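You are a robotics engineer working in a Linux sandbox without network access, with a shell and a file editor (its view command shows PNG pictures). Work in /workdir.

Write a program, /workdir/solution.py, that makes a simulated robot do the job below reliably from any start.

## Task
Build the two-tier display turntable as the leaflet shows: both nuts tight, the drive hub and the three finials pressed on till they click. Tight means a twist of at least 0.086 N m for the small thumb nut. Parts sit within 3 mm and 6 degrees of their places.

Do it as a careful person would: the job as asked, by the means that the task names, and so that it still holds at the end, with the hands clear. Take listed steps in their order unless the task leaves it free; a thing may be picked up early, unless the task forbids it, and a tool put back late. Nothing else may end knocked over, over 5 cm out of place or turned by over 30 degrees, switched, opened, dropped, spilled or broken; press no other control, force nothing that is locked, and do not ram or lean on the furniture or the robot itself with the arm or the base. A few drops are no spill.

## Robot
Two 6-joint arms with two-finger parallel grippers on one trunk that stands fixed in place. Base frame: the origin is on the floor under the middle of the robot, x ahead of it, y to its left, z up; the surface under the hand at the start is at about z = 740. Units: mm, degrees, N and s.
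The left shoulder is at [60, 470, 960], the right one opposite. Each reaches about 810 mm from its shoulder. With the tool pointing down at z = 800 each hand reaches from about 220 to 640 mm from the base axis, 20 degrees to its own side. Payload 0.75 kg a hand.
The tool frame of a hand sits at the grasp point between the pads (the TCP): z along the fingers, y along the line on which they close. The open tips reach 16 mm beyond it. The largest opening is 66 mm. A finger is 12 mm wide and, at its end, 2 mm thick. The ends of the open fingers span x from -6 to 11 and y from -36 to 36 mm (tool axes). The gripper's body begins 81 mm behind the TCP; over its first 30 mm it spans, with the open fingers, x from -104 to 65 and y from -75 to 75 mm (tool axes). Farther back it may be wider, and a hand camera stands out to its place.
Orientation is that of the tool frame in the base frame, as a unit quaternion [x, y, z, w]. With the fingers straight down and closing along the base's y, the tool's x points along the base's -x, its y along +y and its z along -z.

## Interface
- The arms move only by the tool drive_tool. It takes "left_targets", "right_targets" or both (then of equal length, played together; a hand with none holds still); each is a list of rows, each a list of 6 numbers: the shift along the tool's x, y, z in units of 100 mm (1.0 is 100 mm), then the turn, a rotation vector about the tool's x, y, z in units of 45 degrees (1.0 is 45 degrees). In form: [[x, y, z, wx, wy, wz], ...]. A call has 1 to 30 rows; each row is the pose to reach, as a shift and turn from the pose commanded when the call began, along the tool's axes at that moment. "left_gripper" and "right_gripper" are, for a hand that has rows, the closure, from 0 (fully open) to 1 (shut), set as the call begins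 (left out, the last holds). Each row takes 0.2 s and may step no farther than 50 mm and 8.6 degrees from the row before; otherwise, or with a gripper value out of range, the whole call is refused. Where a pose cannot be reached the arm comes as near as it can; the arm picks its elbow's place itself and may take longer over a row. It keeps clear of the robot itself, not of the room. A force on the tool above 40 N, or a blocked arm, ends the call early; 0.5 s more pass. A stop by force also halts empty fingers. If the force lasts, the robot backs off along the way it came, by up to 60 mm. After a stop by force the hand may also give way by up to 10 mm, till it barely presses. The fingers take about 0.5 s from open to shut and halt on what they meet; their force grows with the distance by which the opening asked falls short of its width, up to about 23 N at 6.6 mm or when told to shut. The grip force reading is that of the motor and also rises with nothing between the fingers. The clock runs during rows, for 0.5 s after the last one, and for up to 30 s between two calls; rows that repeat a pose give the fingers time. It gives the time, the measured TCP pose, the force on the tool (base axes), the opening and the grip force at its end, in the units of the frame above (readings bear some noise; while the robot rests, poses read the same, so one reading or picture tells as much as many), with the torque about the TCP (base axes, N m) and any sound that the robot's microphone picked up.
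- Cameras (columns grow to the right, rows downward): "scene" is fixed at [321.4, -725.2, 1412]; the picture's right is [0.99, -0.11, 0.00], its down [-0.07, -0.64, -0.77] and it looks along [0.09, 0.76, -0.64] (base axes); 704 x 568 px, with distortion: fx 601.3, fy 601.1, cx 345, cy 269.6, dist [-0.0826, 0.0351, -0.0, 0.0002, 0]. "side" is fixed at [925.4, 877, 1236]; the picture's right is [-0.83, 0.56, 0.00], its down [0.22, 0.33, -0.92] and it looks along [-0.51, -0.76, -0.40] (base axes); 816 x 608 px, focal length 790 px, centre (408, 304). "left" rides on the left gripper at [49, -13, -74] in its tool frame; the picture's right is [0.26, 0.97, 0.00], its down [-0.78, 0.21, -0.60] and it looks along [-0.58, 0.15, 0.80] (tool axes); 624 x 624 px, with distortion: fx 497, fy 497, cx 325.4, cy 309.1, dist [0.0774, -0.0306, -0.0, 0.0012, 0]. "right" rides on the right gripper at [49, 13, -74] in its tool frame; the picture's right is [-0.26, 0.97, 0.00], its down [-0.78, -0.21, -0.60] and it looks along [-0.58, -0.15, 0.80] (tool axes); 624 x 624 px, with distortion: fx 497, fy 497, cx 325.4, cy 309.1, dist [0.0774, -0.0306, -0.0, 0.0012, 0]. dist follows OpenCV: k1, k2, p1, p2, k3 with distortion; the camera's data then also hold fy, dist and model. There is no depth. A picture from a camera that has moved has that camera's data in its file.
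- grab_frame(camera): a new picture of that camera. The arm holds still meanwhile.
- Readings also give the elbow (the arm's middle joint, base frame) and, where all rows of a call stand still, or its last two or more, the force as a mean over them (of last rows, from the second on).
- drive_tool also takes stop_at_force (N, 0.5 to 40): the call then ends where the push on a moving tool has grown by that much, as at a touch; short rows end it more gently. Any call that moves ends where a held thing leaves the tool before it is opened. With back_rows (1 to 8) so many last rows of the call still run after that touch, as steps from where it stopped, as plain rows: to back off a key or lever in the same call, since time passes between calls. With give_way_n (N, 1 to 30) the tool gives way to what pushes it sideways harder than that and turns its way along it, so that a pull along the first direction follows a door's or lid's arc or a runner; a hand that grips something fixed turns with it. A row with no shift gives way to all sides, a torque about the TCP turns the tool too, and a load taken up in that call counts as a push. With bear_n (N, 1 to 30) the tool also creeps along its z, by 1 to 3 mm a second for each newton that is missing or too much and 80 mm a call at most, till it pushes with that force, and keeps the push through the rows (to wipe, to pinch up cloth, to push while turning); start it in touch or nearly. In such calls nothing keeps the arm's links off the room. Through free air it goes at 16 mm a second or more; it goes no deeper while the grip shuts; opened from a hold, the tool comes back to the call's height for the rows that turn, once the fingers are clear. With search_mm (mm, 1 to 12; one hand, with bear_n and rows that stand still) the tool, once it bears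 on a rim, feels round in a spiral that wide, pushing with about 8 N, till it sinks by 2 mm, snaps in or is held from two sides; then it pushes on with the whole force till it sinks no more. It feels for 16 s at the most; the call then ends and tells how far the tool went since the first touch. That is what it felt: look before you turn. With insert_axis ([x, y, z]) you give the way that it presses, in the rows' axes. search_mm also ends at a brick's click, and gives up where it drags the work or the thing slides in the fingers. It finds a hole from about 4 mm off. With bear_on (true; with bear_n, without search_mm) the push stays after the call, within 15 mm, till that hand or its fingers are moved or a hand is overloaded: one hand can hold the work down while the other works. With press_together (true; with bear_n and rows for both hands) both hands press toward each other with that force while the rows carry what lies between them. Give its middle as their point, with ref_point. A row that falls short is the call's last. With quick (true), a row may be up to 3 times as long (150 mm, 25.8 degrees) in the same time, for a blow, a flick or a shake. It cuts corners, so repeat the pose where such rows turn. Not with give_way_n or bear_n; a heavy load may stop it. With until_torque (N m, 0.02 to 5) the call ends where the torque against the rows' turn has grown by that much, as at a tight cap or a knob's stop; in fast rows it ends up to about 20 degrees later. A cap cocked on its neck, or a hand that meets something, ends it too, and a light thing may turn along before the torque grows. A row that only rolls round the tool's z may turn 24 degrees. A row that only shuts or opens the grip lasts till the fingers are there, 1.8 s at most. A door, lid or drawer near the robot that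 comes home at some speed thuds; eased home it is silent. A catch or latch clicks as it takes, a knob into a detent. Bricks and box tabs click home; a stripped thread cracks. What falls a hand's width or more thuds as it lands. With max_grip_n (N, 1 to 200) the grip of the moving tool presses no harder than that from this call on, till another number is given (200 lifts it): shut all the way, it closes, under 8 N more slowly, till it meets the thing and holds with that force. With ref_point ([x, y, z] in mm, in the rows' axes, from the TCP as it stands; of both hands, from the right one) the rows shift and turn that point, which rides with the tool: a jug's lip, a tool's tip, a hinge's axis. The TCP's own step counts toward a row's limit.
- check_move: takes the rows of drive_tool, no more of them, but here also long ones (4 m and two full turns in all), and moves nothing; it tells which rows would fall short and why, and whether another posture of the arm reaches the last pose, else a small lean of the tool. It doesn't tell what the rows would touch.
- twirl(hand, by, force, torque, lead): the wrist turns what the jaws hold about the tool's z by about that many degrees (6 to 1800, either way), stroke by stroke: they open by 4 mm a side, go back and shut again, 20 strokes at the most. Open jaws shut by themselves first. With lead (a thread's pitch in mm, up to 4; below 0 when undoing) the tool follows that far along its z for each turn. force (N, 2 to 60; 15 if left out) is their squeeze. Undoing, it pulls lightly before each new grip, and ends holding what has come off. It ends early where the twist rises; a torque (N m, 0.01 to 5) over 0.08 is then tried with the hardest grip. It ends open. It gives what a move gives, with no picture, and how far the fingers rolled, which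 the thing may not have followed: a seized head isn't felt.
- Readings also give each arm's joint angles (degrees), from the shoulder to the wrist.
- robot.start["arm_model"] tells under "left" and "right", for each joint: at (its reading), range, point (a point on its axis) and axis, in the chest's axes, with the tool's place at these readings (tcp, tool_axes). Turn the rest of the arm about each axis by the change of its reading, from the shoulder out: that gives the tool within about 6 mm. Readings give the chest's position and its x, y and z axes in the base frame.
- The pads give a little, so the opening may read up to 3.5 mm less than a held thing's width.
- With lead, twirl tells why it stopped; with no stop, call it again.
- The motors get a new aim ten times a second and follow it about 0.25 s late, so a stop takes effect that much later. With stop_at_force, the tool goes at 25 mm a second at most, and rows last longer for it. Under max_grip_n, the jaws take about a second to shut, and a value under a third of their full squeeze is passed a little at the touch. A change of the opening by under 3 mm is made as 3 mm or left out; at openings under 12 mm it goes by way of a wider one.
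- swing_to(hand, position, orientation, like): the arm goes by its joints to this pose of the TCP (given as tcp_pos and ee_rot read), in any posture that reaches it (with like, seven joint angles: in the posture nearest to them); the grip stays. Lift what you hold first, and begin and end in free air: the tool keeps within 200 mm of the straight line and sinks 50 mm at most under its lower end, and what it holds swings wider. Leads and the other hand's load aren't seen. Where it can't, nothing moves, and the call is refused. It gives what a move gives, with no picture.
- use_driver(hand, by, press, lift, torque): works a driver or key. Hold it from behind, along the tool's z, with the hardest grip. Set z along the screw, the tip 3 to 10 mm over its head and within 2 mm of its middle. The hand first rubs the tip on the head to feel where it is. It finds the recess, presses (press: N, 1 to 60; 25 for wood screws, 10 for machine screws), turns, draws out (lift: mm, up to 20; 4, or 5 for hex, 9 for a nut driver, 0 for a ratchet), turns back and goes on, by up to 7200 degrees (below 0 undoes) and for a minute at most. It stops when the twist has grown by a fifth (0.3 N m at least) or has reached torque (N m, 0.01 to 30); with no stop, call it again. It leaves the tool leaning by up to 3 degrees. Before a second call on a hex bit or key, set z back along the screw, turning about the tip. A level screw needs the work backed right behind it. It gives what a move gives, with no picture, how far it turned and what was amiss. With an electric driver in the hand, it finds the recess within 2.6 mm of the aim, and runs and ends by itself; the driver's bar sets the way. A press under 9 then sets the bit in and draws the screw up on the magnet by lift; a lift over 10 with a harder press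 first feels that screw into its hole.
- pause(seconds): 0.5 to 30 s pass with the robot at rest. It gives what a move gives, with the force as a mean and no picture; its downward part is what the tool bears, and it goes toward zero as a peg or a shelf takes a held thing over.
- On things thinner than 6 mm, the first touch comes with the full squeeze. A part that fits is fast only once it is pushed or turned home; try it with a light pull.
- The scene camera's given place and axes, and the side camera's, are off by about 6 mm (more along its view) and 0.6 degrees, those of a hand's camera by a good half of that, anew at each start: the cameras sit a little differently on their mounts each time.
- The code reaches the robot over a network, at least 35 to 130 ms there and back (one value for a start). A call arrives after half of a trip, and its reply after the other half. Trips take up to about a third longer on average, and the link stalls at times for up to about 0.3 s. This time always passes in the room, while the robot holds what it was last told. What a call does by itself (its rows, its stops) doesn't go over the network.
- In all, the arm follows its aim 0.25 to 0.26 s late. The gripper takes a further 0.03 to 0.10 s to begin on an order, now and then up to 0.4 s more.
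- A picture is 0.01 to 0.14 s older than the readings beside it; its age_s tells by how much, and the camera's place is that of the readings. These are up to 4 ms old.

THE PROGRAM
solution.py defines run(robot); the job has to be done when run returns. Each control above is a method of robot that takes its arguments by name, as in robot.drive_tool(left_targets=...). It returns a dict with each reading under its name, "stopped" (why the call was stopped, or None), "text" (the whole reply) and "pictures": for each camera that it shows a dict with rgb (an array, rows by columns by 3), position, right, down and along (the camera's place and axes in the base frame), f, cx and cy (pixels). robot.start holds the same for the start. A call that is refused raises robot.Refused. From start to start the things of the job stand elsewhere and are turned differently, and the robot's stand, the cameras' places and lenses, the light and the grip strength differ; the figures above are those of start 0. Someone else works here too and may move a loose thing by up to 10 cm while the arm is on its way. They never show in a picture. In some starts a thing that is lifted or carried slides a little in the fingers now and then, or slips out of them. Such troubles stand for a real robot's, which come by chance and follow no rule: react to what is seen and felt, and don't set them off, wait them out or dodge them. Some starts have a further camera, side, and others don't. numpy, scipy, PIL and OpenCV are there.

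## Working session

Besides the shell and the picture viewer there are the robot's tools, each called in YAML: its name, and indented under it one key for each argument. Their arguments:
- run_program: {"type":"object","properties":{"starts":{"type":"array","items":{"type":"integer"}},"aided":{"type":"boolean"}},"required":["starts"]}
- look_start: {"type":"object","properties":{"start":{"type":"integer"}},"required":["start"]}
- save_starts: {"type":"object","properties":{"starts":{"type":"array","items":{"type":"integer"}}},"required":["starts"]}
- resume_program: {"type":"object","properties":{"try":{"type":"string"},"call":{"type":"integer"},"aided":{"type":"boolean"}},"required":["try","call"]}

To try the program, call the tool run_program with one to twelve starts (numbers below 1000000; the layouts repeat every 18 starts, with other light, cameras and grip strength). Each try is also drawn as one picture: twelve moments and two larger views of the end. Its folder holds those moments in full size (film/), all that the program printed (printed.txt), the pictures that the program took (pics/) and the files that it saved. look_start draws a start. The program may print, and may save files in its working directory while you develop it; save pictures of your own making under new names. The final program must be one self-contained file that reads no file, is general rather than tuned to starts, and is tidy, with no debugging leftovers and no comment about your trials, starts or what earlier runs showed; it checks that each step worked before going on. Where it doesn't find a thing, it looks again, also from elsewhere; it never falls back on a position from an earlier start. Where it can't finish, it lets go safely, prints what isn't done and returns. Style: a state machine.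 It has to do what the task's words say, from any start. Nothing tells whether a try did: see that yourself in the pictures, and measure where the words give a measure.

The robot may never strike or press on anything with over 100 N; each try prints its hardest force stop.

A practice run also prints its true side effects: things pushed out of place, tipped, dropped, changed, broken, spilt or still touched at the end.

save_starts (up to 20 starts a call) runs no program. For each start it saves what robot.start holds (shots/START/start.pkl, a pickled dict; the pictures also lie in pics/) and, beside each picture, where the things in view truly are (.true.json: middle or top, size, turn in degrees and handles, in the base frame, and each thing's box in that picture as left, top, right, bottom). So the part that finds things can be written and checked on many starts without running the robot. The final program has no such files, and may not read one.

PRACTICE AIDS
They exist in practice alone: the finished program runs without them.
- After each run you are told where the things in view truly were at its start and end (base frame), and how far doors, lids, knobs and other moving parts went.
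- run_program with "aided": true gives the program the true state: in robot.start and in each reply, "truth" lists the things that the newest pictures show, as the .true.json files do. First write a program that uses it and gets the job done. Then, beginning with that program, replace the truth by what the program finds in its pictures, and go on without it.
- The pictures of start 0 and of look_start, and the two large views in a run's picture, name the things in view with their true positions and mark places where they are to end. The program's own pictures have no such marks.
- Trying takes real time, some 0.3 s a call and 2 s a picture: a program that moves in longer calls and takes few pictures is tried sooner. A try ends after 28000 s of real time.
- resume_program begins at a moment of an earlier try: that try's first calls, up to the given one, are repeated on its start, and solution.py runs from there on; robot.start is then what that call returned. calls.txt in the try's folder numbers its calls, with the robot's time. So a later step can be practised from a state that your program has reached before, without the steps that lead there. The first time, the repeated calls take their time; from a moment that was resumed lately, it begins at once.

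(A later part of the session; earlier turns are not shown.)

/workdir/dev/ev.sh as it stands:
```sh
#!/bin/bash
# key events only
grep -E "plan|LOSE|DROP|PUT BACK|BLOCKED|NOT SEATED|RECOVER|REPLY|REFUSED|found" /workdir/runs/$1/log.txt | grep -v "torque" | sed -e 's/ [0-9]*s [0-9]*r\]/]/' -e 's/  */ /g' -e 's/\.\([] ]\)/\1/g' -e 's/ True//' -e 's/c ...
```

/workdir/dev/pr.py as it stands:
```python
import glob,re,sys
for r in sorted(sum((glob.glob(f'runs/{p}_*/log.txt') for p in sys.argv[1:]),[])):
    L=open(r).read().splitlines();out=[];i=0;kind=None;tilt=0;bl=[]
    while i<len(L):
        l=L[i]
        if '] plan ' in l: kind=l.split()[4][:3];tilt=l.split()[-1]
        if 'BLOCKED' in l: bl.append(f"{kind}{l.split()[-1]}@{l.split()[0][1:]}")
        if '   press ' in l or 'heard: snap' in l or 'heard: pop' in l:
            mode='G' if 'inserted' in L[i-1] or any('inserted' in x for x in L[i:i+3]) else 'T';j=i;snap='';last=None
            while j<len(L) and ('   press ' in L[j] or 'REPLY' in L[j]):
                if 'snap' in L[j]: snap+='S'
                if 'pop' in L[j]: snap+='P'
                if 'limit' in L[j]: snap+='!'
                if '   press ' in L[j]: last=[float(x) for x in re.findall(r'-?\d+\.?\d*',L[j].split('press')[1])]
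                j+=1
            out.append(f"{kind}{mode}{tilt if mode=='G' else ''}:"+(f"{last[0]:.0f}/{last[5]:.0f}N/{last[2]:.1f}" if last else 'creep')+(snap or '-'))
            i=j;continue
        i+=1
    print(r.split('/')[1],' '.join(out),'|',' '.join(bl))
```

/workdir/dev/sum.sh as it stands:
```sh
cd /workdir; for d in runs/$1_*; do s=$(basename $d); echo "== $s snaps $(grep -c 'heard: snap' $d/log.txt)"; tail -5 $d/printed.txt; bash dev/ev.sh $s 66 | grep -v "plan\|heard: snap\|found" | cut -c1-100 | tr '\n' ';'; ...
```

run_program:
  starts: [76,84,85,86,87,88,89,90]

```text
start 76: the program ran to its end; ended at 1447 s after 1093 calls; force stops 0; side effects: none; picture: runs/054_start76/film.png
truly, at the start (base frame, mm): green gear motor middle [540.0, 64.0, 767.0], turned -90.0 degrees; roller bracket middle [584.0, 257.0, 766.0], turned -67.0 degrees; orange roller middle [315.0, 85.0, 762.0], turned 177.0 degrees; roller bracket middle [410.0, 432.0, 766.0], turned -56.0 degrees; orange roller middle [315.0, 27.0, 762.0], turned 177.0 degrees; roller bracket middle [277.0, 342.0, 766.0], turned 90.0 degrees; orange roller middle [315.0, -31.0, 762.0], turned 177.0 degrees; roller bracket middle [327.0, 648.0, 766.0], turned -173.0 degrees; orange roller middle [315.0, -89.0, 762.0], turned 177.0 degrees; black platter middle [471.0, 609.0, 766.0], turned 10.0 degrees; pillar middle [455.0, 90.0, 788.0], turned -90.0 degrees; pillar middle [455.0, 40.0, 788.0], turned -90.0 degrees; pillar middle [455.0, -10.0, 788.0], turned -90.0 degrees; white upper tier middle [545.0, -70.0, 771.0], turned -90.0 degrees; small thumb nut middle [408.0, 88.0, 755.0], turned -23.0 degrees; small thumb nut middle [356.0, -70.0, 755.0],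 turned 6.0 degrees
truly, at the end (base frame, mm): green gear motor middle [440.0, 215.0, 779.0], turned -90.0 degrees; roller bracket middle [489.0, 288.0, 778.0], turned -135.0 degrees; orange roller middle [489.0, 288.0, 791.0], turned 133.0 degrees; roller bracket middle [488.0, 192.0, 778.0], turned -45.0 degrees; orange roller middle [393.0, 289.0, 791.0], turned -136.0 degrees; roller bracket middle [392.0, 289.0, 778.0], turned 135.0 degrees; orange roller middle [392.0, 192.0, 791.0], turned 133.0 degrees; roller bracket middle [392.0, 192.0, 778.0], turned 45.0 degrees; orange roller middle [489.0, 192.0, 791.0], turned -138.0 degrees; black platter middle [440.0, 240.0, 813.0], turned 0.0 degrees; pillar middle [395.0, 214.0, 848.0], turned -89.0 degrees; pillar middle [440.0, 292.0, 848.0], turned -88.0 degrees; pillar middle [485.0, 214.0, 848.0], turned -75.0 degrees; white upper tier middle [440.0, 240.0, 883.0], turned 0.0 degrees; small thumb nut middle [469.0, 226.0, 787.0], turned -33.0 degrees; small thumb nut middle [411.0, 226.0, 787.0], turned 111.0 degrees
Done: all parts are in place, both nuts withstood 0.092 N m, and 4 parts clicked.

start 84: the program ran to its end; ended at 1567 s after 1255 calls; force stops 0; side effects: none; picture: runs/054_start84/film.png
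truly, at the start (base frame, mm): green gear motor middle [530.0, -254.0, 764.0], turned 9.0 degrees; roller bracket middle [361.0, 131.0, 766.0], turned -31.0 degrees; orange roller middle [365.0, 35.0, 762.0], turned 170.0 degrees; roller bracket middle [385.0, 360.0, 766.0], turned 101.0 degrees; orange roller middle [365.0, -23.0, 762.0], turned 170.0 degrees; roller bracket middle [324.0, 421.0, 766.0], turned 123.0 degrees; orange roller middle [365.0, -81.0, 762.0], turned 170.0 degrees; roller bracket middle [516.0, 329.0, 766.0], turned -91.0 degrees; orange roller middle [365.0, -139.0, 762.0], turned 170.0 degrees; black platter middle [527.0, 544.0, 766.0], turned -19.0 degrees; pillar middle [505.0, 40.0, 788.0], turned -90.0 degrees; pillar middle [505.0, -10.0, 788.0], turned -90.0 degrees; pillar middle [505.0, -60.0, 788.0], turned -90.0 degrees; white upper tier middle [595.0, -120.0, 771.0], turned -90.0 degrees; small thumb nut middle [579.0, 41.0, 755.0], turned -40.0 degrees; small thumb nut middle [659.0, 168.0, 755.0], turned -170.0 degrees
truly, at the end (base frame, mm): green gear motor middle [490.0, 165.0, 779.0], turned -90.0 degrees; roller bracket middle [539.0, 238.0, 778.0], turned 45.0 degrees; orange roller middle [539.0, 238.0, 791.0], turned 131.0 degrees; roller bracket middle [442.0, 142.0, 778.0], turned 45.0 degrees; orange roller middle [441.0, 142.0, 791.0], turned 134.0 degrees; roller bracket middle [442.0, 239.0, 778.0], turned 135.0 degrees; orange roller middle [539.0, 141.0, 791.0], turned -143.0 degrees; roller bracket middle [538.0, 142.0, 778.0], turned -45.0 degrees; orange roller middle [442.0, 239.0, 791.0], turned 45.0 degrees; black platter middle [489.0, 189.0, 813.0], turned -122.0 degrees; pillar middle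 [443.0, 165.0, 848.0], turned -93.0 degrees; pillar middle [491.0, 241.0, 848.0], turned -77.0 degrees; pillar middle [533.0, 162.0, 848.0], turned -92.0 degrees; white upper tier middle [489.0, 189.0, 883.0], turned -2.0 degrees; small thumb nut middle [461.0, 176.0, 787.0], turned -170.0 degrees; small thumb nut middle [519.0, 176.0, 787.0], turned 81.0 degrees
Done: all parts are in place, both nuts withstood 0.092 N m, and 4 parts clicked.

start 85: the program ran to its end; ended at 1644 s after 1287 calls; force stops 0; side effects: none; picture: runs/054_start85/film.png
truly, at the start (base frame, mm): green gear motor middle [612.0, 81.0, 767.0], turned -90.0 degrees; roller bracket middle [377.0, 301.0, 766.0], turned -170.0 degrees; orange roller middle [415.0, 85.0, 762.0], turned 175.0 degrees; roller bracket middle [648.0, 400.0, 766.0], turned -172.0 degrees; orange roller middle [415.0, 27.0, 762.0], turned 175.0 degrees; roller bracket middle [377.0, 237.0, 766.0], turned -121.0 degrees; orange roller middle [415.0, -31.0, 762.0], turned 175.0 degrees; roller bracket middle [369.0, 379.0, 766.0], turned -21.0 degrees; orange roller middle [415.0, -89.0, 762.0], turned 175.0 degrees; black platter middle [573.0, 604.0, 766.0], turned 127.0 degrees; pillar middle [555.0, 90.0, 788.0], turned -90.0 degrees; pillar middle [555.0, 40.0, 788.0], turned -90.0 degrees; pillar middle [555.0, -10.0, 788.0], turned -90.0 degrees; white upper tier middle [645.0, -70.0, 771.0], turned -90.0 degrees; small thumb nut middle [699.0, 301.0, 755.0], turned 156.0 degrees; small thumb nut middle [558.0, -187.0, 755.0], turned 54.0 degrees
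truly, at the end (base frame, mm): green gear motor middle [541.0, 215.0, 779.0], turned -90.0 degrees; roller bracket middle [493.0, 288.0, 778.0], turned 135.0 degrees; orange roller middle [589.0, 288.0, 791.0], turned 136.0 degrees; roller bracket middle [589.0, 192.0, 778.0], turned -45.0 degrees; orange roller middle [493.0, 287.0, 791.0], turned 47.0 degrees; roller bracket middle [589.0, 288.0, 778.0], turned -135.0 degrees; orange roller middle [590.0, 191.0, 791.0], turned 48.0 degrees; roller bracket middle [492.0, 192.0, 778.0], turned -135.0 degrees; orange roller middle [493.0, 192.0, 791.0], turned -170.0 degrees; black platter middle [541.0, 239.0, 813.0], turned 118.0 degrees; pillar middle [495.0, 215.0, 848.0], turned 34.0 degrees; pillar middle [543.0, 291.0, 848.0], turned -62.0 degrees; pillar middle [585.0, 211.0, 848.0], turned -63.0 degrees; white upper tier middle [541.0, 239.0, 883.0], turned -3.0 degrees; small thumb nut middle [512.0, 226.0, 787.0], turned -135.0 degrees; small thumb nut middle [569.0, 226.0, 787.0], turned 102.0 degrees
Done: all parts are in place, both nuts withstood 0.092 N m, and 4 parts clicked.

start 86: the program ran to its end; ended at 1463 s after 1185 calls; force stops 0; side effects: none; picture: runs/054_start86/film.png
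truly, at the start (base frame, mm): green gear motor middle [650.0, 128.0, 767.0], turned 127.0 degrees; roller bracket middle [439.0, 139.0, 766.0], turned -97.0 degrees; orange roller middle [365.0, 135.0, 762.0], turned 166.0 degrees; roller bracket middle [660.0, 382.0, 766.0], turned 75.0 degrees; orange roller middle [365.0, 77.0, 762.0], turned 166.0 degrees; roller bracket middle [311.0, 672.0, 766.0], turned 171.0 degrees; orange roller middle [365.0, 19.0, 762.0], turned 166.0 degrees; roller bracket middle [313.0, 582.0, 766.0], turned -64.0 degrees; orange roller middle [365.0, -39.0, 762.0], turned 166.0 degrees; black platter middle [550.0, 535.0, 771.0], turned -94.0 degrees; pillar middle [505.0, 140.0, 788.0], turned -90.0 degrees; pillar middle [505.0, 90.0, 788.0], turned -90.0 degrees; pillar middle [505.0, 40.0, 788.0], turned -90.0 degrees; white upper tier middle [595.0, -20.0, 771.0], turned -90.0 degrees; small thumb nut middle [292.0, 153.0, 755.0], turned 102.0 degrees; small thumb nut middle [331.0, 116.0, 755.0], turned 176.0 degrees
truly, at the end (base frame, mm): green gear motor middle [490.0, 265.0, 779.0], turned -90.0 degrees; roller bracket middle [442.0, 242.0, 778.0], turned -135.0 degrees; orange roller middle [538.0, 242.0, 791.0], turned -139.0 degrees; roller bracket middle [539.0, 338.0, 778.0], turned 45.0 degrees; orange roller middle [442.0, 339.0, 791.0], turned 47.0 degrees; roller bracket middle [443.0, 338.0, 778.0], turned 135.0 degrees; orange roller middle [539.0, 338.0, 791.0], turned -45.0 degrees; roller bracket middle [538.0, 241.0, 778.0], turned -46.0 degrees; orange roller middle [442.0, 242.0, 791.0], turned -45.0 degrees; black platter middle [491.0, 290.0, 813.0], turned -121.0 degrees; pillar middle [536.0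, 262.0, 848.0], turned -88.0 degrees; pillar middle [446.0, 265.0, 848.0], turned -77.0 degrees; pillar middle [493.0, 341.0, 848.0], turned -65.0 degrees; white upper tier middle [491.0, 289.0, 883.0], turned -2.0 degrees; small thumb nut middle [519.0, 276.0, 787.0], turned 110.0 degrees; small thumb nut middle [461.0, 276.0, 787.0], turned -154.0 degrees
Done: all parts are in place, both nuts withstood 0.092 N m, and 4 parts clicked.

start 87: the program ran to its end; ended at 1697 s after 1274 calls; force stops 0; side effects: none; picture: runs/054_start87/film.png
truly, at the start (base frame, mm): green gear motor middle [648.0, 285.0, 767.0], turned 76.0 degrees; roller bracket middle [620.0, 201.0, 766.0], turned 159.0 degrees; orange roller middle [365.0, 35.0, 762.0], turned 177.0 degrees; roller bracket middle [477.0, 570.0, 766.0], turned -96.0 degrees; orange roller middle [365.0, -23.0, 762.0], turned 177.0 degrees; roller bracket middle [353.0, 254.0, 766.0], turned 11.0 degrees; orange roller middle [365.0, -81.0, 762.0], turned 177.0 degrees; roller bracket middle [288.0, 488.0, 766.0], turned -96.0 degrees; orange roller middle [365.0, -139.0, 762.0], turned 177.0 degrees; black platter middle [530.0, 435.0, 771.0], turned -90.0 degrees; pillar middle [505.0, 40.0, 788.0], turned -90.0 degrees; pillar middle [505.0, -10.0, 788.0], turned -90.0 degrees; pillar middle [505.0, -60.0, 788.0], turned -90.0 degrees; white upper tier middle [595.0, -120.0, 771.0], turned -90.0 degrees; small thumb nut middle [641.0, 151.0, 755.0], turned -70.0 degrees; small thumb nut middle [376.0, -177.0, 755.0], turned 77.0 degrees
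truly, at the end (base frame, mm): green gear motor middle [491.0, 164.0, 779.0], turned -90.0 degrees; roller bracket middle [539.0, 142.0, 778.0], turned 135.0 degrees; orange roller middle [539.0, 239.0, 791.0], turned 135.0 degrees; roller bracket middle [443.0, 142.0, 778.0], turned -135.0 degrees; orange roller middle [442.0, 142.0, 791.0], turned 135.0 degrees; roller bracket middle [539.0, 238.0, 778.0], turned 45.0 degrees; orange roller middle [539.0, 141.0, 791.0], turned -135.0 degrees; roller bracket middle [443.0, 238.0, 778.0], turned -45.0 degrees; orange roller middle [443.0, 238.0, 791.0], turned 45.0 degrees; black platter middle [492.0, 190.0, 813.0], turned -121.0 degrees; pillar middle [446.0, 164.0, 848.0], turned -75.0 degrees; pillar middle [493.0, 242.0, 848.0], turned -73.0 degrees; pillar middle [536.0, 163.0, 848.0], turned -59.0 degrees; white upper tier middle [492.0, 189.0, 883.0], turned -1.0 degrees; small thumb nut middle [462.0, 176.0, 787.0], turned -5.0 degrees; small thumb nut middle [519.0, 176.0, 787.0], turned 110.0 degrees
Done: all parts are in place, both nuts withstood 0.092 N m, and 4 parts clicked.

start 88: the program ran to its end; ended at 1535 s after 1222 calls; force stops 0; side effects: none; picture: runs/054_start88/film.png
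truly, at the start (base frame, mm): green gear motor middle [523.0, -259.0, 762.0], turned -82.0 degrees; roller bracket middle [344.0, 513.0, 766.0], turned 169.0 degrees; orange roller middle [365.0, 35.0, 762.0], turned 175.0 degrees; roller bracket middle [429.0, 335.0, 766.0], turned -178.0 degrees; orange roller middle [365.0, -23.0, 762.0], turned 175.0 degrees; roller bracket middle [473.0, 318.0, 766.0], turned 49.0 degrees; orange roller middle [365.0, -81.0, 762.0], turned 175.0 degrees; roller bracket middle [320.0, 334.0, 766.0], turned 101.0 degrees; orange roller middle [365.0, -139.0, 762.0], turned 175.0 degrees; black platter middle [528.0, 524.0, 767.0], turned -111.0 degrees; pillar middle [505.0, 40.0, 788.0], turned -90.0 degrees; pillar middle [505.0, -10.0, 788.0], turned -90.0 degrees; pillar middle [505.0, -60.0, 788.0], turned -90.0 degrees; white upper tier middle [595.0, -120.0, 771.0], turned -90.0 degrees; small thumb nut middle [328.0, 233.0, 755.0], turned -22.0 degrees; small thumb nut middle [475.0, 57.0, 755.0], turned -83.0 degrees
truly, at the end (base frame, mm): green gear motor middle [490.0, 165.0, 779.0], turned -90.0 degrees; roller bracket middle [538.0, 142.0, 778.0], turned -45.0 degrees; orange roller middle [540.0, 238.0, 791.0], turned -45.0 degrees; roller bracket middle [443.0, 238.0, 778.0], turned 134.0 degrees; orange roller middle [442.0, 142.0, 791.0], turned 135.0 degrees; roller bracket middle [443.0, 142.0, 778.0], turned 45.0 degrees; orange roller middle [443.0, 238.0, 791.0], turned -139.0 degrees; roller bracket middle [539.0, 238.0, 778.0], turned 46.0 degrees; orange roller middle [539.0, 142.0, 791.0], turned -135.0 degrees; black platter middle [492.0, 191.0, 813.0], turned -120.0 degrees; pillar middle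 [492.0, 243.0, 848.0], turned -26.0 degrees; pillar middle [446.0, 165.0, 848.0], turned -75.0 degrees; pillar middle [536.0, 165.0, 848.0], turned -88.0 degrees; white upper tier middle [492.0, 191.0, 883.0], turned 0.0 degrees; small thumb nut middle [519.0, 176.0, 787.0], turned -18.0 degrees; small thumb nut middle [461.0, 176.0, 787.0], turned -63.0 degrees
Done: all parts are in place, both nuts withstood 0.092 N m, and 4 parts clicked.

start 89: the program ran to its end; ended at 1415 s after 1105 calls; force stops 0; side effects: none; picture: runs/054_start89/film.png
truly, at the start (base frame, mm): green gear motor middle [435.0, -130.0, 767.0], turned 15.0 degrees; roller bracket middle [336.0, 449.0, 766.0], turned -171.0 degrees; orange roller middle [365.0, 135.0, 762.0], turned -155.0 degrees; roller bracket middle [299.0, 232.0, 766.0], turned -119.0 degrees; orange roller middle [365.0, 77.0, 762.0], turned -154.0 degrees; roller bracket middle [492.0, 413.0, 766.0], turned -73.0 degrees; orange roller middle [365.0, 19.0, 762.0], turned -154.0 degrees; roller bracket middle [331.0, 660.0, 766.0], turned -72.0 degrees; orange roller middle [365.0, -39.0, 762.0], turned -154.0 degrees; black platter middle [530.0, 606.0, 769.0], turned 109.0 degrees; pillar middle [505.0, 140.0, 788.0], turned -90.0 degrees; pillar middle [505.0, 90.0, 788.0], turned -90.0 degrees; pillar middle [505.0, 40.0, 788.0], turned -90.0 degrees; white upper tier middle [595.0, -20.0, 771.0], turned -90.0 degrees; small thumb nut middle [314.0, -35.0, 755.0], turned -122.0 degrees; small thumb nut middle [617.0, -112.0, 755.0], turned -66.0 degrees
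truly, at the end (base frame, mm): green gear motor middle [490.0, 265.0, 779.0], turned -90.0 degrees; roller bracket middle [538.0, 242.0, 778.0], turned 135.0 degrees; orange roller middle [539.0, 338.0, 791.0], turned -45.0 degrees; roller bracket middle [538.0, 338.0, 778.0], turned -135.0 degrees; orange roller middle [442.0, 242.0, 791.0], turned -45.0 degrees; roller bracket middle [442.0, 338.0, 778.0], turned -45.0 degrees; orange roller middle [538.0, 242.0, 791.0], turned 71.0 degrees; roller bracket middle [442.0, 242.0, 778.0], turned -135.0 degrees; orange roller middle [442.0, 338.0, 791.0], turned -135.0 degrees; black platter middle [491.0, 290.0, 813.0], turned 121.0 degrees; pillar middle [447.0, 263.0, 848.0], turned -91.0 degrees; pillar middle [537.0, 264.0, 848.0], turned -62.0 degrees; pillar middle [491.0, 342.0, 848.0], turned -58.0 degrees; white upper tier middle [491.0, 290.0, 883.0], turned 1.0 degrees; small thumb nut middle [461.0, 276.0, 787.0], turned -114.0 degrees; small thumb nut middle [519.0, 276.0, 787.0], turned 75.0 degrees
Done: all parts are in place, both nuts withstood 0.092 N m, and 4 parts clicked.

start 90: the program ran to its end; ended at 1691 s after 1250 calls; force stops 0; side effects: none; picture: runs/054_start90/film.png
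truly, at the start (base frame, mm): green gear motor middle [626.0, -85.0, 767.0], turned -101.0 degrees; roller bracket middle [300.0, 208.0, 766.0], turned 138.0 degrees; orange roller middle [365.0, -65.0, 762.0], turned -179.0 degrees; roller bracket middle [361.0, 23.0, 766.0], turned 29.0 degrees; orange roller middle [365.0, -123.0, 762.0], turned -179.0 degrees; roller bracket middle [311.0, 502.0, 766.0], turned 119.0 degrees; orange roller middle [365.0, -181.0, 762.0], turned -179.0 degrees; roller bracket middle [342.0, 236.0, 766.0], turned 29.0 degrees; orange roller middle [365.0, -239.0, 762.0], turned -179.0 degrees; black platter middle [523.0, 445.0, 766.0], turned -32.0 degrees; pillar middle [505.0, -60.0, 788.0], turned -90.0 degrees; pillar middle [505.0, -110.0, 788.0], turned -90.0 degrees; pillar middle [505.0, -160.0, 788.0], turned -90.0 degrees; white upper tier middle [595.0, -220.0, 771.0], turned -90.0 degrees; small thumb nut middle [287.0, 130.0, 755.0], turned 142.0 degrees; small thumb nut middle [587.0, -358.0, 747.0], turned 173.0 degrees
truly, at the end (base frame, mm): green gear motor middle [489.0, 65.0, 779.0], turned -90.0 degrees; roller bracket middle [538.0, 138.0, 778.0], turned -135.0 degrees; orange roller middle [442.0, 138.0, 791.0], turned -139.0 degrees; roller bracket middle [537.0, 42.0, 778.0], turned 135.0 degrees; orange roller middle [537.0, 42.0, 791.0], turned -158.0 degrees; roller bracket middle [442.0, 139.0, 778.0], turned 135.0 degrees; orange roller middle [539.0, 138.0, 791.0], turned -44.0 degrees; roller bracket middle [441.0, 43.0, 778.0], turned 45.0 degrees; orange roller middle [441.0, 43.0, 791.0], turned -42.0 degrees; black platter middle [489.0, 90.0, 813.0], turned -120.0 degrees; pillar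 middle [488.0, 142.0, 848.0], turned -62.0 degrees; pillar middle [444.0, 64.0, 848.0], turned -78.0 degrees; pillar middle [534.0, 65.0, 848.0], turned -168.0 degrees; white upper tier middle [488.0, 90.0, 883.0], turned 0.0 degrees; small thumb nut middle [519.0, 76.0, 787.0], turned 12.0 degrees; small thumb nut middle [461.0, 77.0, 787.0], turned -3.0 degrees
Done: all parts are in place, both nuts withstood 0.092 N m, and 4 parts clicked.
```

```bash
cd /workdir && export OMP_NUM_THREADS=1 && bash dev/sum.sh 054; for r in runs/054_* runs/053_*; do echo -n "$(basename $r): "; grep "stroke" $r/log.txt | awk '{ if ($8>=2) printf "%s/%s ", $11,$10; if ($8==4) printf "(h%s g%s) | ", $6,$12 }'; echo; done
```

```text
== 054_start76 snaps 4
Done: all parts are in place, both nuts withstood 0.092 N m, and 4 parts clicked.

== 054_start84 snaps 4
Done: all parts are in place, both nuts withstood 0.092 N m, and 4 parts clicked.

== 054_start85 snaps 4
Done: all parts are in place, both nuts withstood 0.092 N m, and 4 parts clicked.

== 054_start86 snaps 4
Done: all parts are in place, both nuts withstood 0.092 N m, and 4 parts clicked.
[187] BLOCKED 11.3;[203] BLOCKED 10.2;[363] BLOCKED 10.4;[378] BLOCKED 10.3;[573] BLOCKED 4.9;
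== 054_start87 snaps 4
Done: all parts are in place, both nuts withstood 0.092 N m, and 4 parts clicked.
[327] BLOCKED 10.8;[550] BLOCKED 6.3;[566] BLOCKED 6.0;[584] BLOCKED 6.9;[1176] LOSE finial [ 306 -197 758];
== 054_start88 snaps 4
Done: all parts are in place, both nuts withstood 0.092 N m, and 4 parts clicked.
[318] BLOCKED 9.9;[339] BLOCKED 11.7;[700] BLOCKED 16.7;[755] BLOCKED 4.6;
== 054_start89 snaps 4
Done: all parts are in place, both nuts withstood 0.092 N m, and 4 parts clicked.

== 054_start90 snaps 4
Done: all parts are in place, both nuts withstood 0.092 N m, and 4 parts clicked.

054_start76 hubG5:13/21N/0.6- hubT:24/23N/0.6S finG35:16/17N/0.5S finT:creepS finG25:10/14N/0.4S | 
054_start84 hubG5:13/20N/0.5- hubT:30/30N/1.7S finG5:20/21N/1.3- finT:16/20N/0.9S finG5:20/25N/0.9- finT:16/18N/1.0S finG5:20/25N/0.6- finT:20/29N/0.8- finT:13/17N/0.6S | 
054_start85 hubG0:20/21N/0.6- hubT:16/23N/0.9S finG20:creepS finG30:20/23N/0.8- finT:20/25N/0.9S finG5:20/28N/1.1- finT:20/26N/1.2S | 
054_start86 hubG10:16/20N/0.1S finG5:10/17N/0.4S finG5:24/31N/0.6- finT:20/29N/0.9S finG40:16/20N/0.6S | nut11.3@187 nut10.2@203 nut10.4@363 nut10.3@378 bra4.9@573
054_start87 hubG35:20/21N/0.2S finT:creepS finG5:13/17N/0.4S finG5:10/20N/0.5- finT:20/20N/0.5S | nut10.8@327 bra6.3@550 bra6.0@566 bra6.9@584
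054_start88 hubG30:16/16N/0.4S finG40:20/22N/0.8- finT:24/30N/0.3S finG5:16/18N/0.7S finG4:10/11N/0.8S | nut9.9@318 nut11.7@339 rol16.7@700 rol4.6@755
054_start89 hubG20:20/20N/0.4S finG30:20/22N/0.3S finG40:13/17N/0.4S finG45:13/17N/0.8S | 
054_start90 hubG5:16/16N/0.4S finG40:16/24N/0.3- finT:13/22N/0.2S finG25:20/19N/1.4S finG5:creepS | 
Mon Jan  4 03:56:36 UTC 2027
054_start76: S-S/42 SS-/35 SS-/38 (h0.31 g32.9) | SSS/33 SSS/6 SSS/11 (h1.51 g32.6) | 
054_start84: SS-/30 SS-/30 SSS/6 (h0.98 g26.5) | -S-/61 S-S/42 S-S/41 (h1.68 g25.9) | 
054_start85: S-S/39 SS-/41 S-S/46 (h0.65 g30.1) | S-S/61 SS-/56 SS-/56 (h1.82 g30.4) | 
054_start86: SSS/17 SSS/19 SSS/21 (h2.0 g33.1) | SS-/60 SSS/41 SS-/59 (h0.16 g33.2) | 
054_start87: SSS/13 SSS/18 SSS/19 (h1.56 g33.4) | SSS/12 SS-/43 SS-/39 (h1.75 g33.3) | 
054_start88: SS-/65 SS-/31 SSS/6 (h1.0 g33.0) | SSS/26 SSS/35 SSS/3 (h2.37 g32.9) | 
054_start89: SSS/26 SS/23 SSS/29 (h0.92 g32.8) | SSS/18 SSS/20 SSS/19 (h1.05 g33.2) | 
054_start90: SS-/55 SS/30 SS-/51 (h0.53 g23.7) | S-S/39 S-S/37 SS-/32 (h3.11 g24.1) | 
053_start100: SSS/11 SSS/15 SSS/14 (h1.76 g32.7) | -S-/68 SSS/46 SS-/50 (h0.2 g32.7) | 
053_start76: S-/41 SS-/55 S-S/34 (h0.61 g32.6) | SSS/15 SSS/19 SSS/18 (h1.4 g33.3) | 
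053_start77: -S-/68 S-S/50 SSS/19 SS-/44 (h0.69 g29.0) | S-S/50 SS-/40 S-S/47 (h1.07 g28.9) | 
053_start78: SSS/14 SSS/15 SSS/18 (h2.3 g32.8) | SSS/40 SSS/14 SSS/13 (h1.14 g32.8) | 
053_start79: SSS/26 SSS/7 SSS/29 (h0.99 g33.1) | S-S/38 SSS/5 SSS/6 (h1.33 g32.7) | 
053_start80: SSS/40 S-S/45 S-S/49 (h1.61 g32.4) | SSS/7 SSS/8 SSS/9 (h0.43 g32.7) | 
053_start81: SSS/14 SSS/13 SSS/18 (h0.96 g33.1) | SSS/26 SSS/5 SSS/5 (h1.38 g32.8) | 
053_start83: S-/35 SS-/35 SS-/42 (h0.7 g24.6) | SSS/9 SS-/34 SS-/34 (h1.28 g24.8) | 
```

View /workdir/runs/054_start85/film.png

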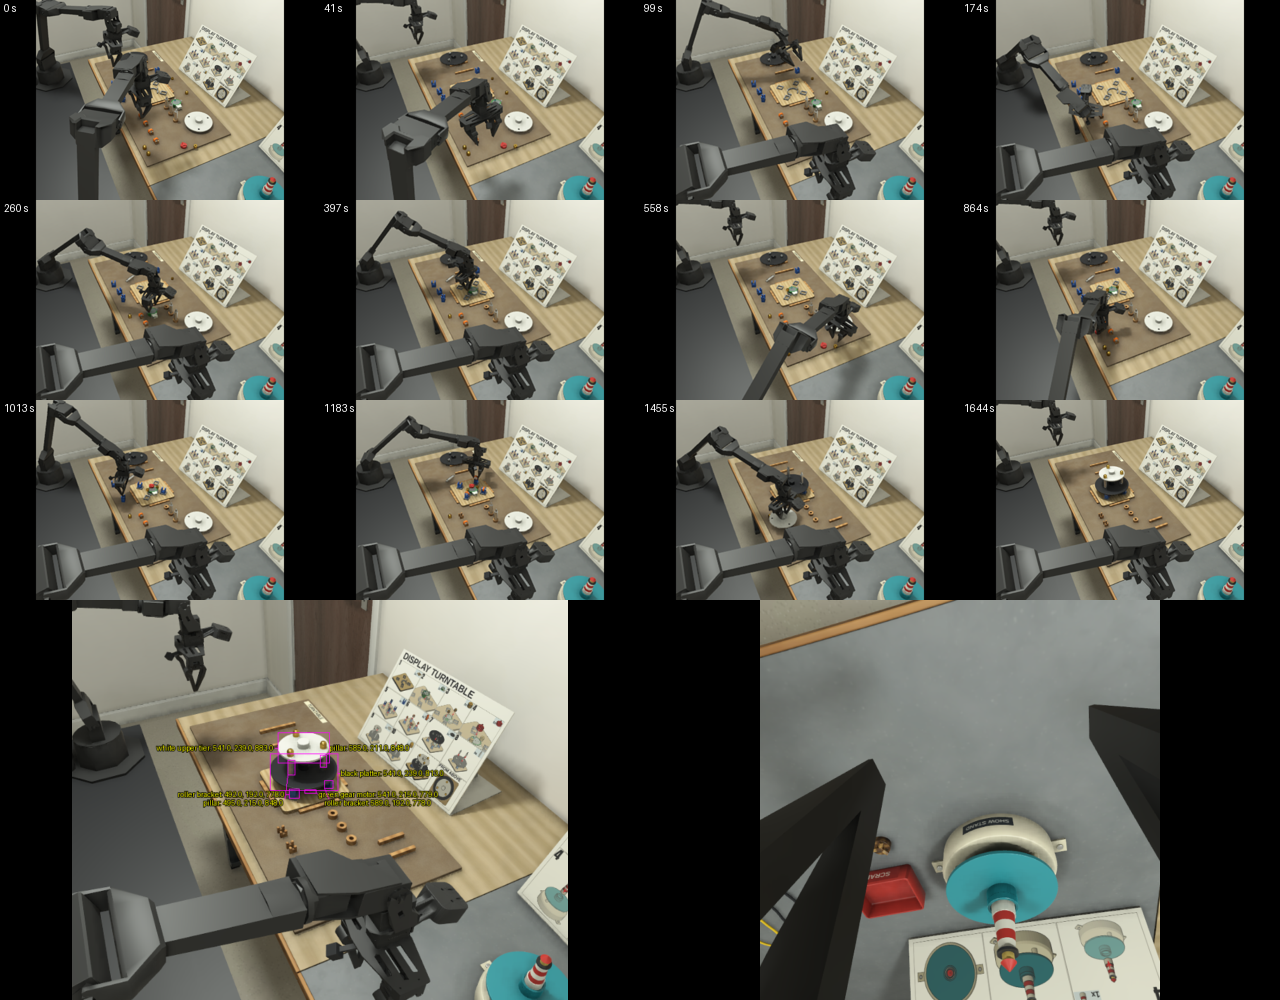

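```bash
cd /workdir; ls; ls runs | tail -20; wc -l src/*; cat dev/build.py; cat dev/sum.sh
```

```text
bak
dev
final.py
pics
runs
shots
solution.py
src
start0
051_start74
051_start75
051_start82
052_start82
053_start100
053_start76
053_start77
053_start78
053_start79
053_start80
053_start81
053_start83
054_start76
054_start84
054_start85
054_start86
054_start87
054_start88
054_start89
054_start90
      6 src/HEAD.txt
      0 src/__pycache__
    113 src/a_geom.py
    150 src/b_shape.py
    283 src/c_view.py
    284 src/d_parts.py
     72 src/devlog.py
     73 src/e_chain.py
    276 src/f_arm.py
    183 src/g_world.py
    198 src/h_find.py
    178 src/i_spot.py
    283 src/j_scene.py
    223 src/k_plan.py
    101 src/l_work.py
    471 src/m_job.py
   2894 total
"""build.py [out]: concatenates src/ without the dev lines and checks the result"""
import glob,re,sys,ast,builtins,collections
out=sys.argv[1] if len(sys.argv)>1 else '/workdir/final.py'
text=open('/workdir/src/HEAD.txt').read()
for f in sorted(glob.glob('/workdir/src/[a-z]_*.py')):
    lines=[l for l in open(f).read().splitlines() if not l.rstrip().endswith('# dev')]
    text+='\n'+'\n'.join(lines).strip('\n')+'\n\n'
text=re.sub(r'\n{4,}','\n\n\n',text).rstrip('\n')+'\n'
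open(out,'w').write(text)
tree=ast.parse(text)
for i,l in enumerate(text.splitlines(),1):
    if len(l)>120: print('LONG',i,len(l),l.strip()[:60])
names=collections.Counter()
for n in ast.walk(tree):
    if isinstance(n,ast.Name) and isinstance(n.ctx,ast.Load): names[n.id]+=1
    if isinstance(n,ast.Attribute) and isinstance(n.ctx,ast.Load): names[n.attr]+=1
stored=set()
for n in ast.walk(tree):
    if isinstance(n,(ast.FunctionDef,ast.ClassDef)): stored.add(n.name)
    elif isinstance(n,ast.Name) and isinstance(n.ctx,ast.Store): stored.add(n.id)
    elif isinstance(n,ast.Attribute) and isinstance(n.ctx,ast.Store): stored.add(n.attr)
    elif isinstance(n,ast.alias): stored.add((n.asname or n.name).split('.')[0])
    elif isinstance(n,ast.arg): stored.add(n.arg)
    elif isinstance(n,ast.ExceptHandler) and n.name: stored.add(n.name)
print('unused:',sorted(s for s in stored if not names[s] and s not in('_','run','__init__')))
print('undefined:',sorted({n.id for n in ast.walk(tree) if isinstance(n,ast.Name) and isinstance(n.ctx,ast.Load)}-stored-set(dir(builtins))))
print(len(text.splitlines()),'lines')
cd /workdir; for d in runs/$1_*; do s=$(basename $d); echo "== $s snaps $(grep -c 'heard: snap' $d/log.txt)"; tail -5 $d/printed.txt; bash dev/ev.sh $s 66 | grep -v "plan\|heard: snap\|found" | cut -c1-100 | tr '\n' ';'; echo; done; python dev/pr.py $1; datewc: src/__pycache__: Is a directory
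```

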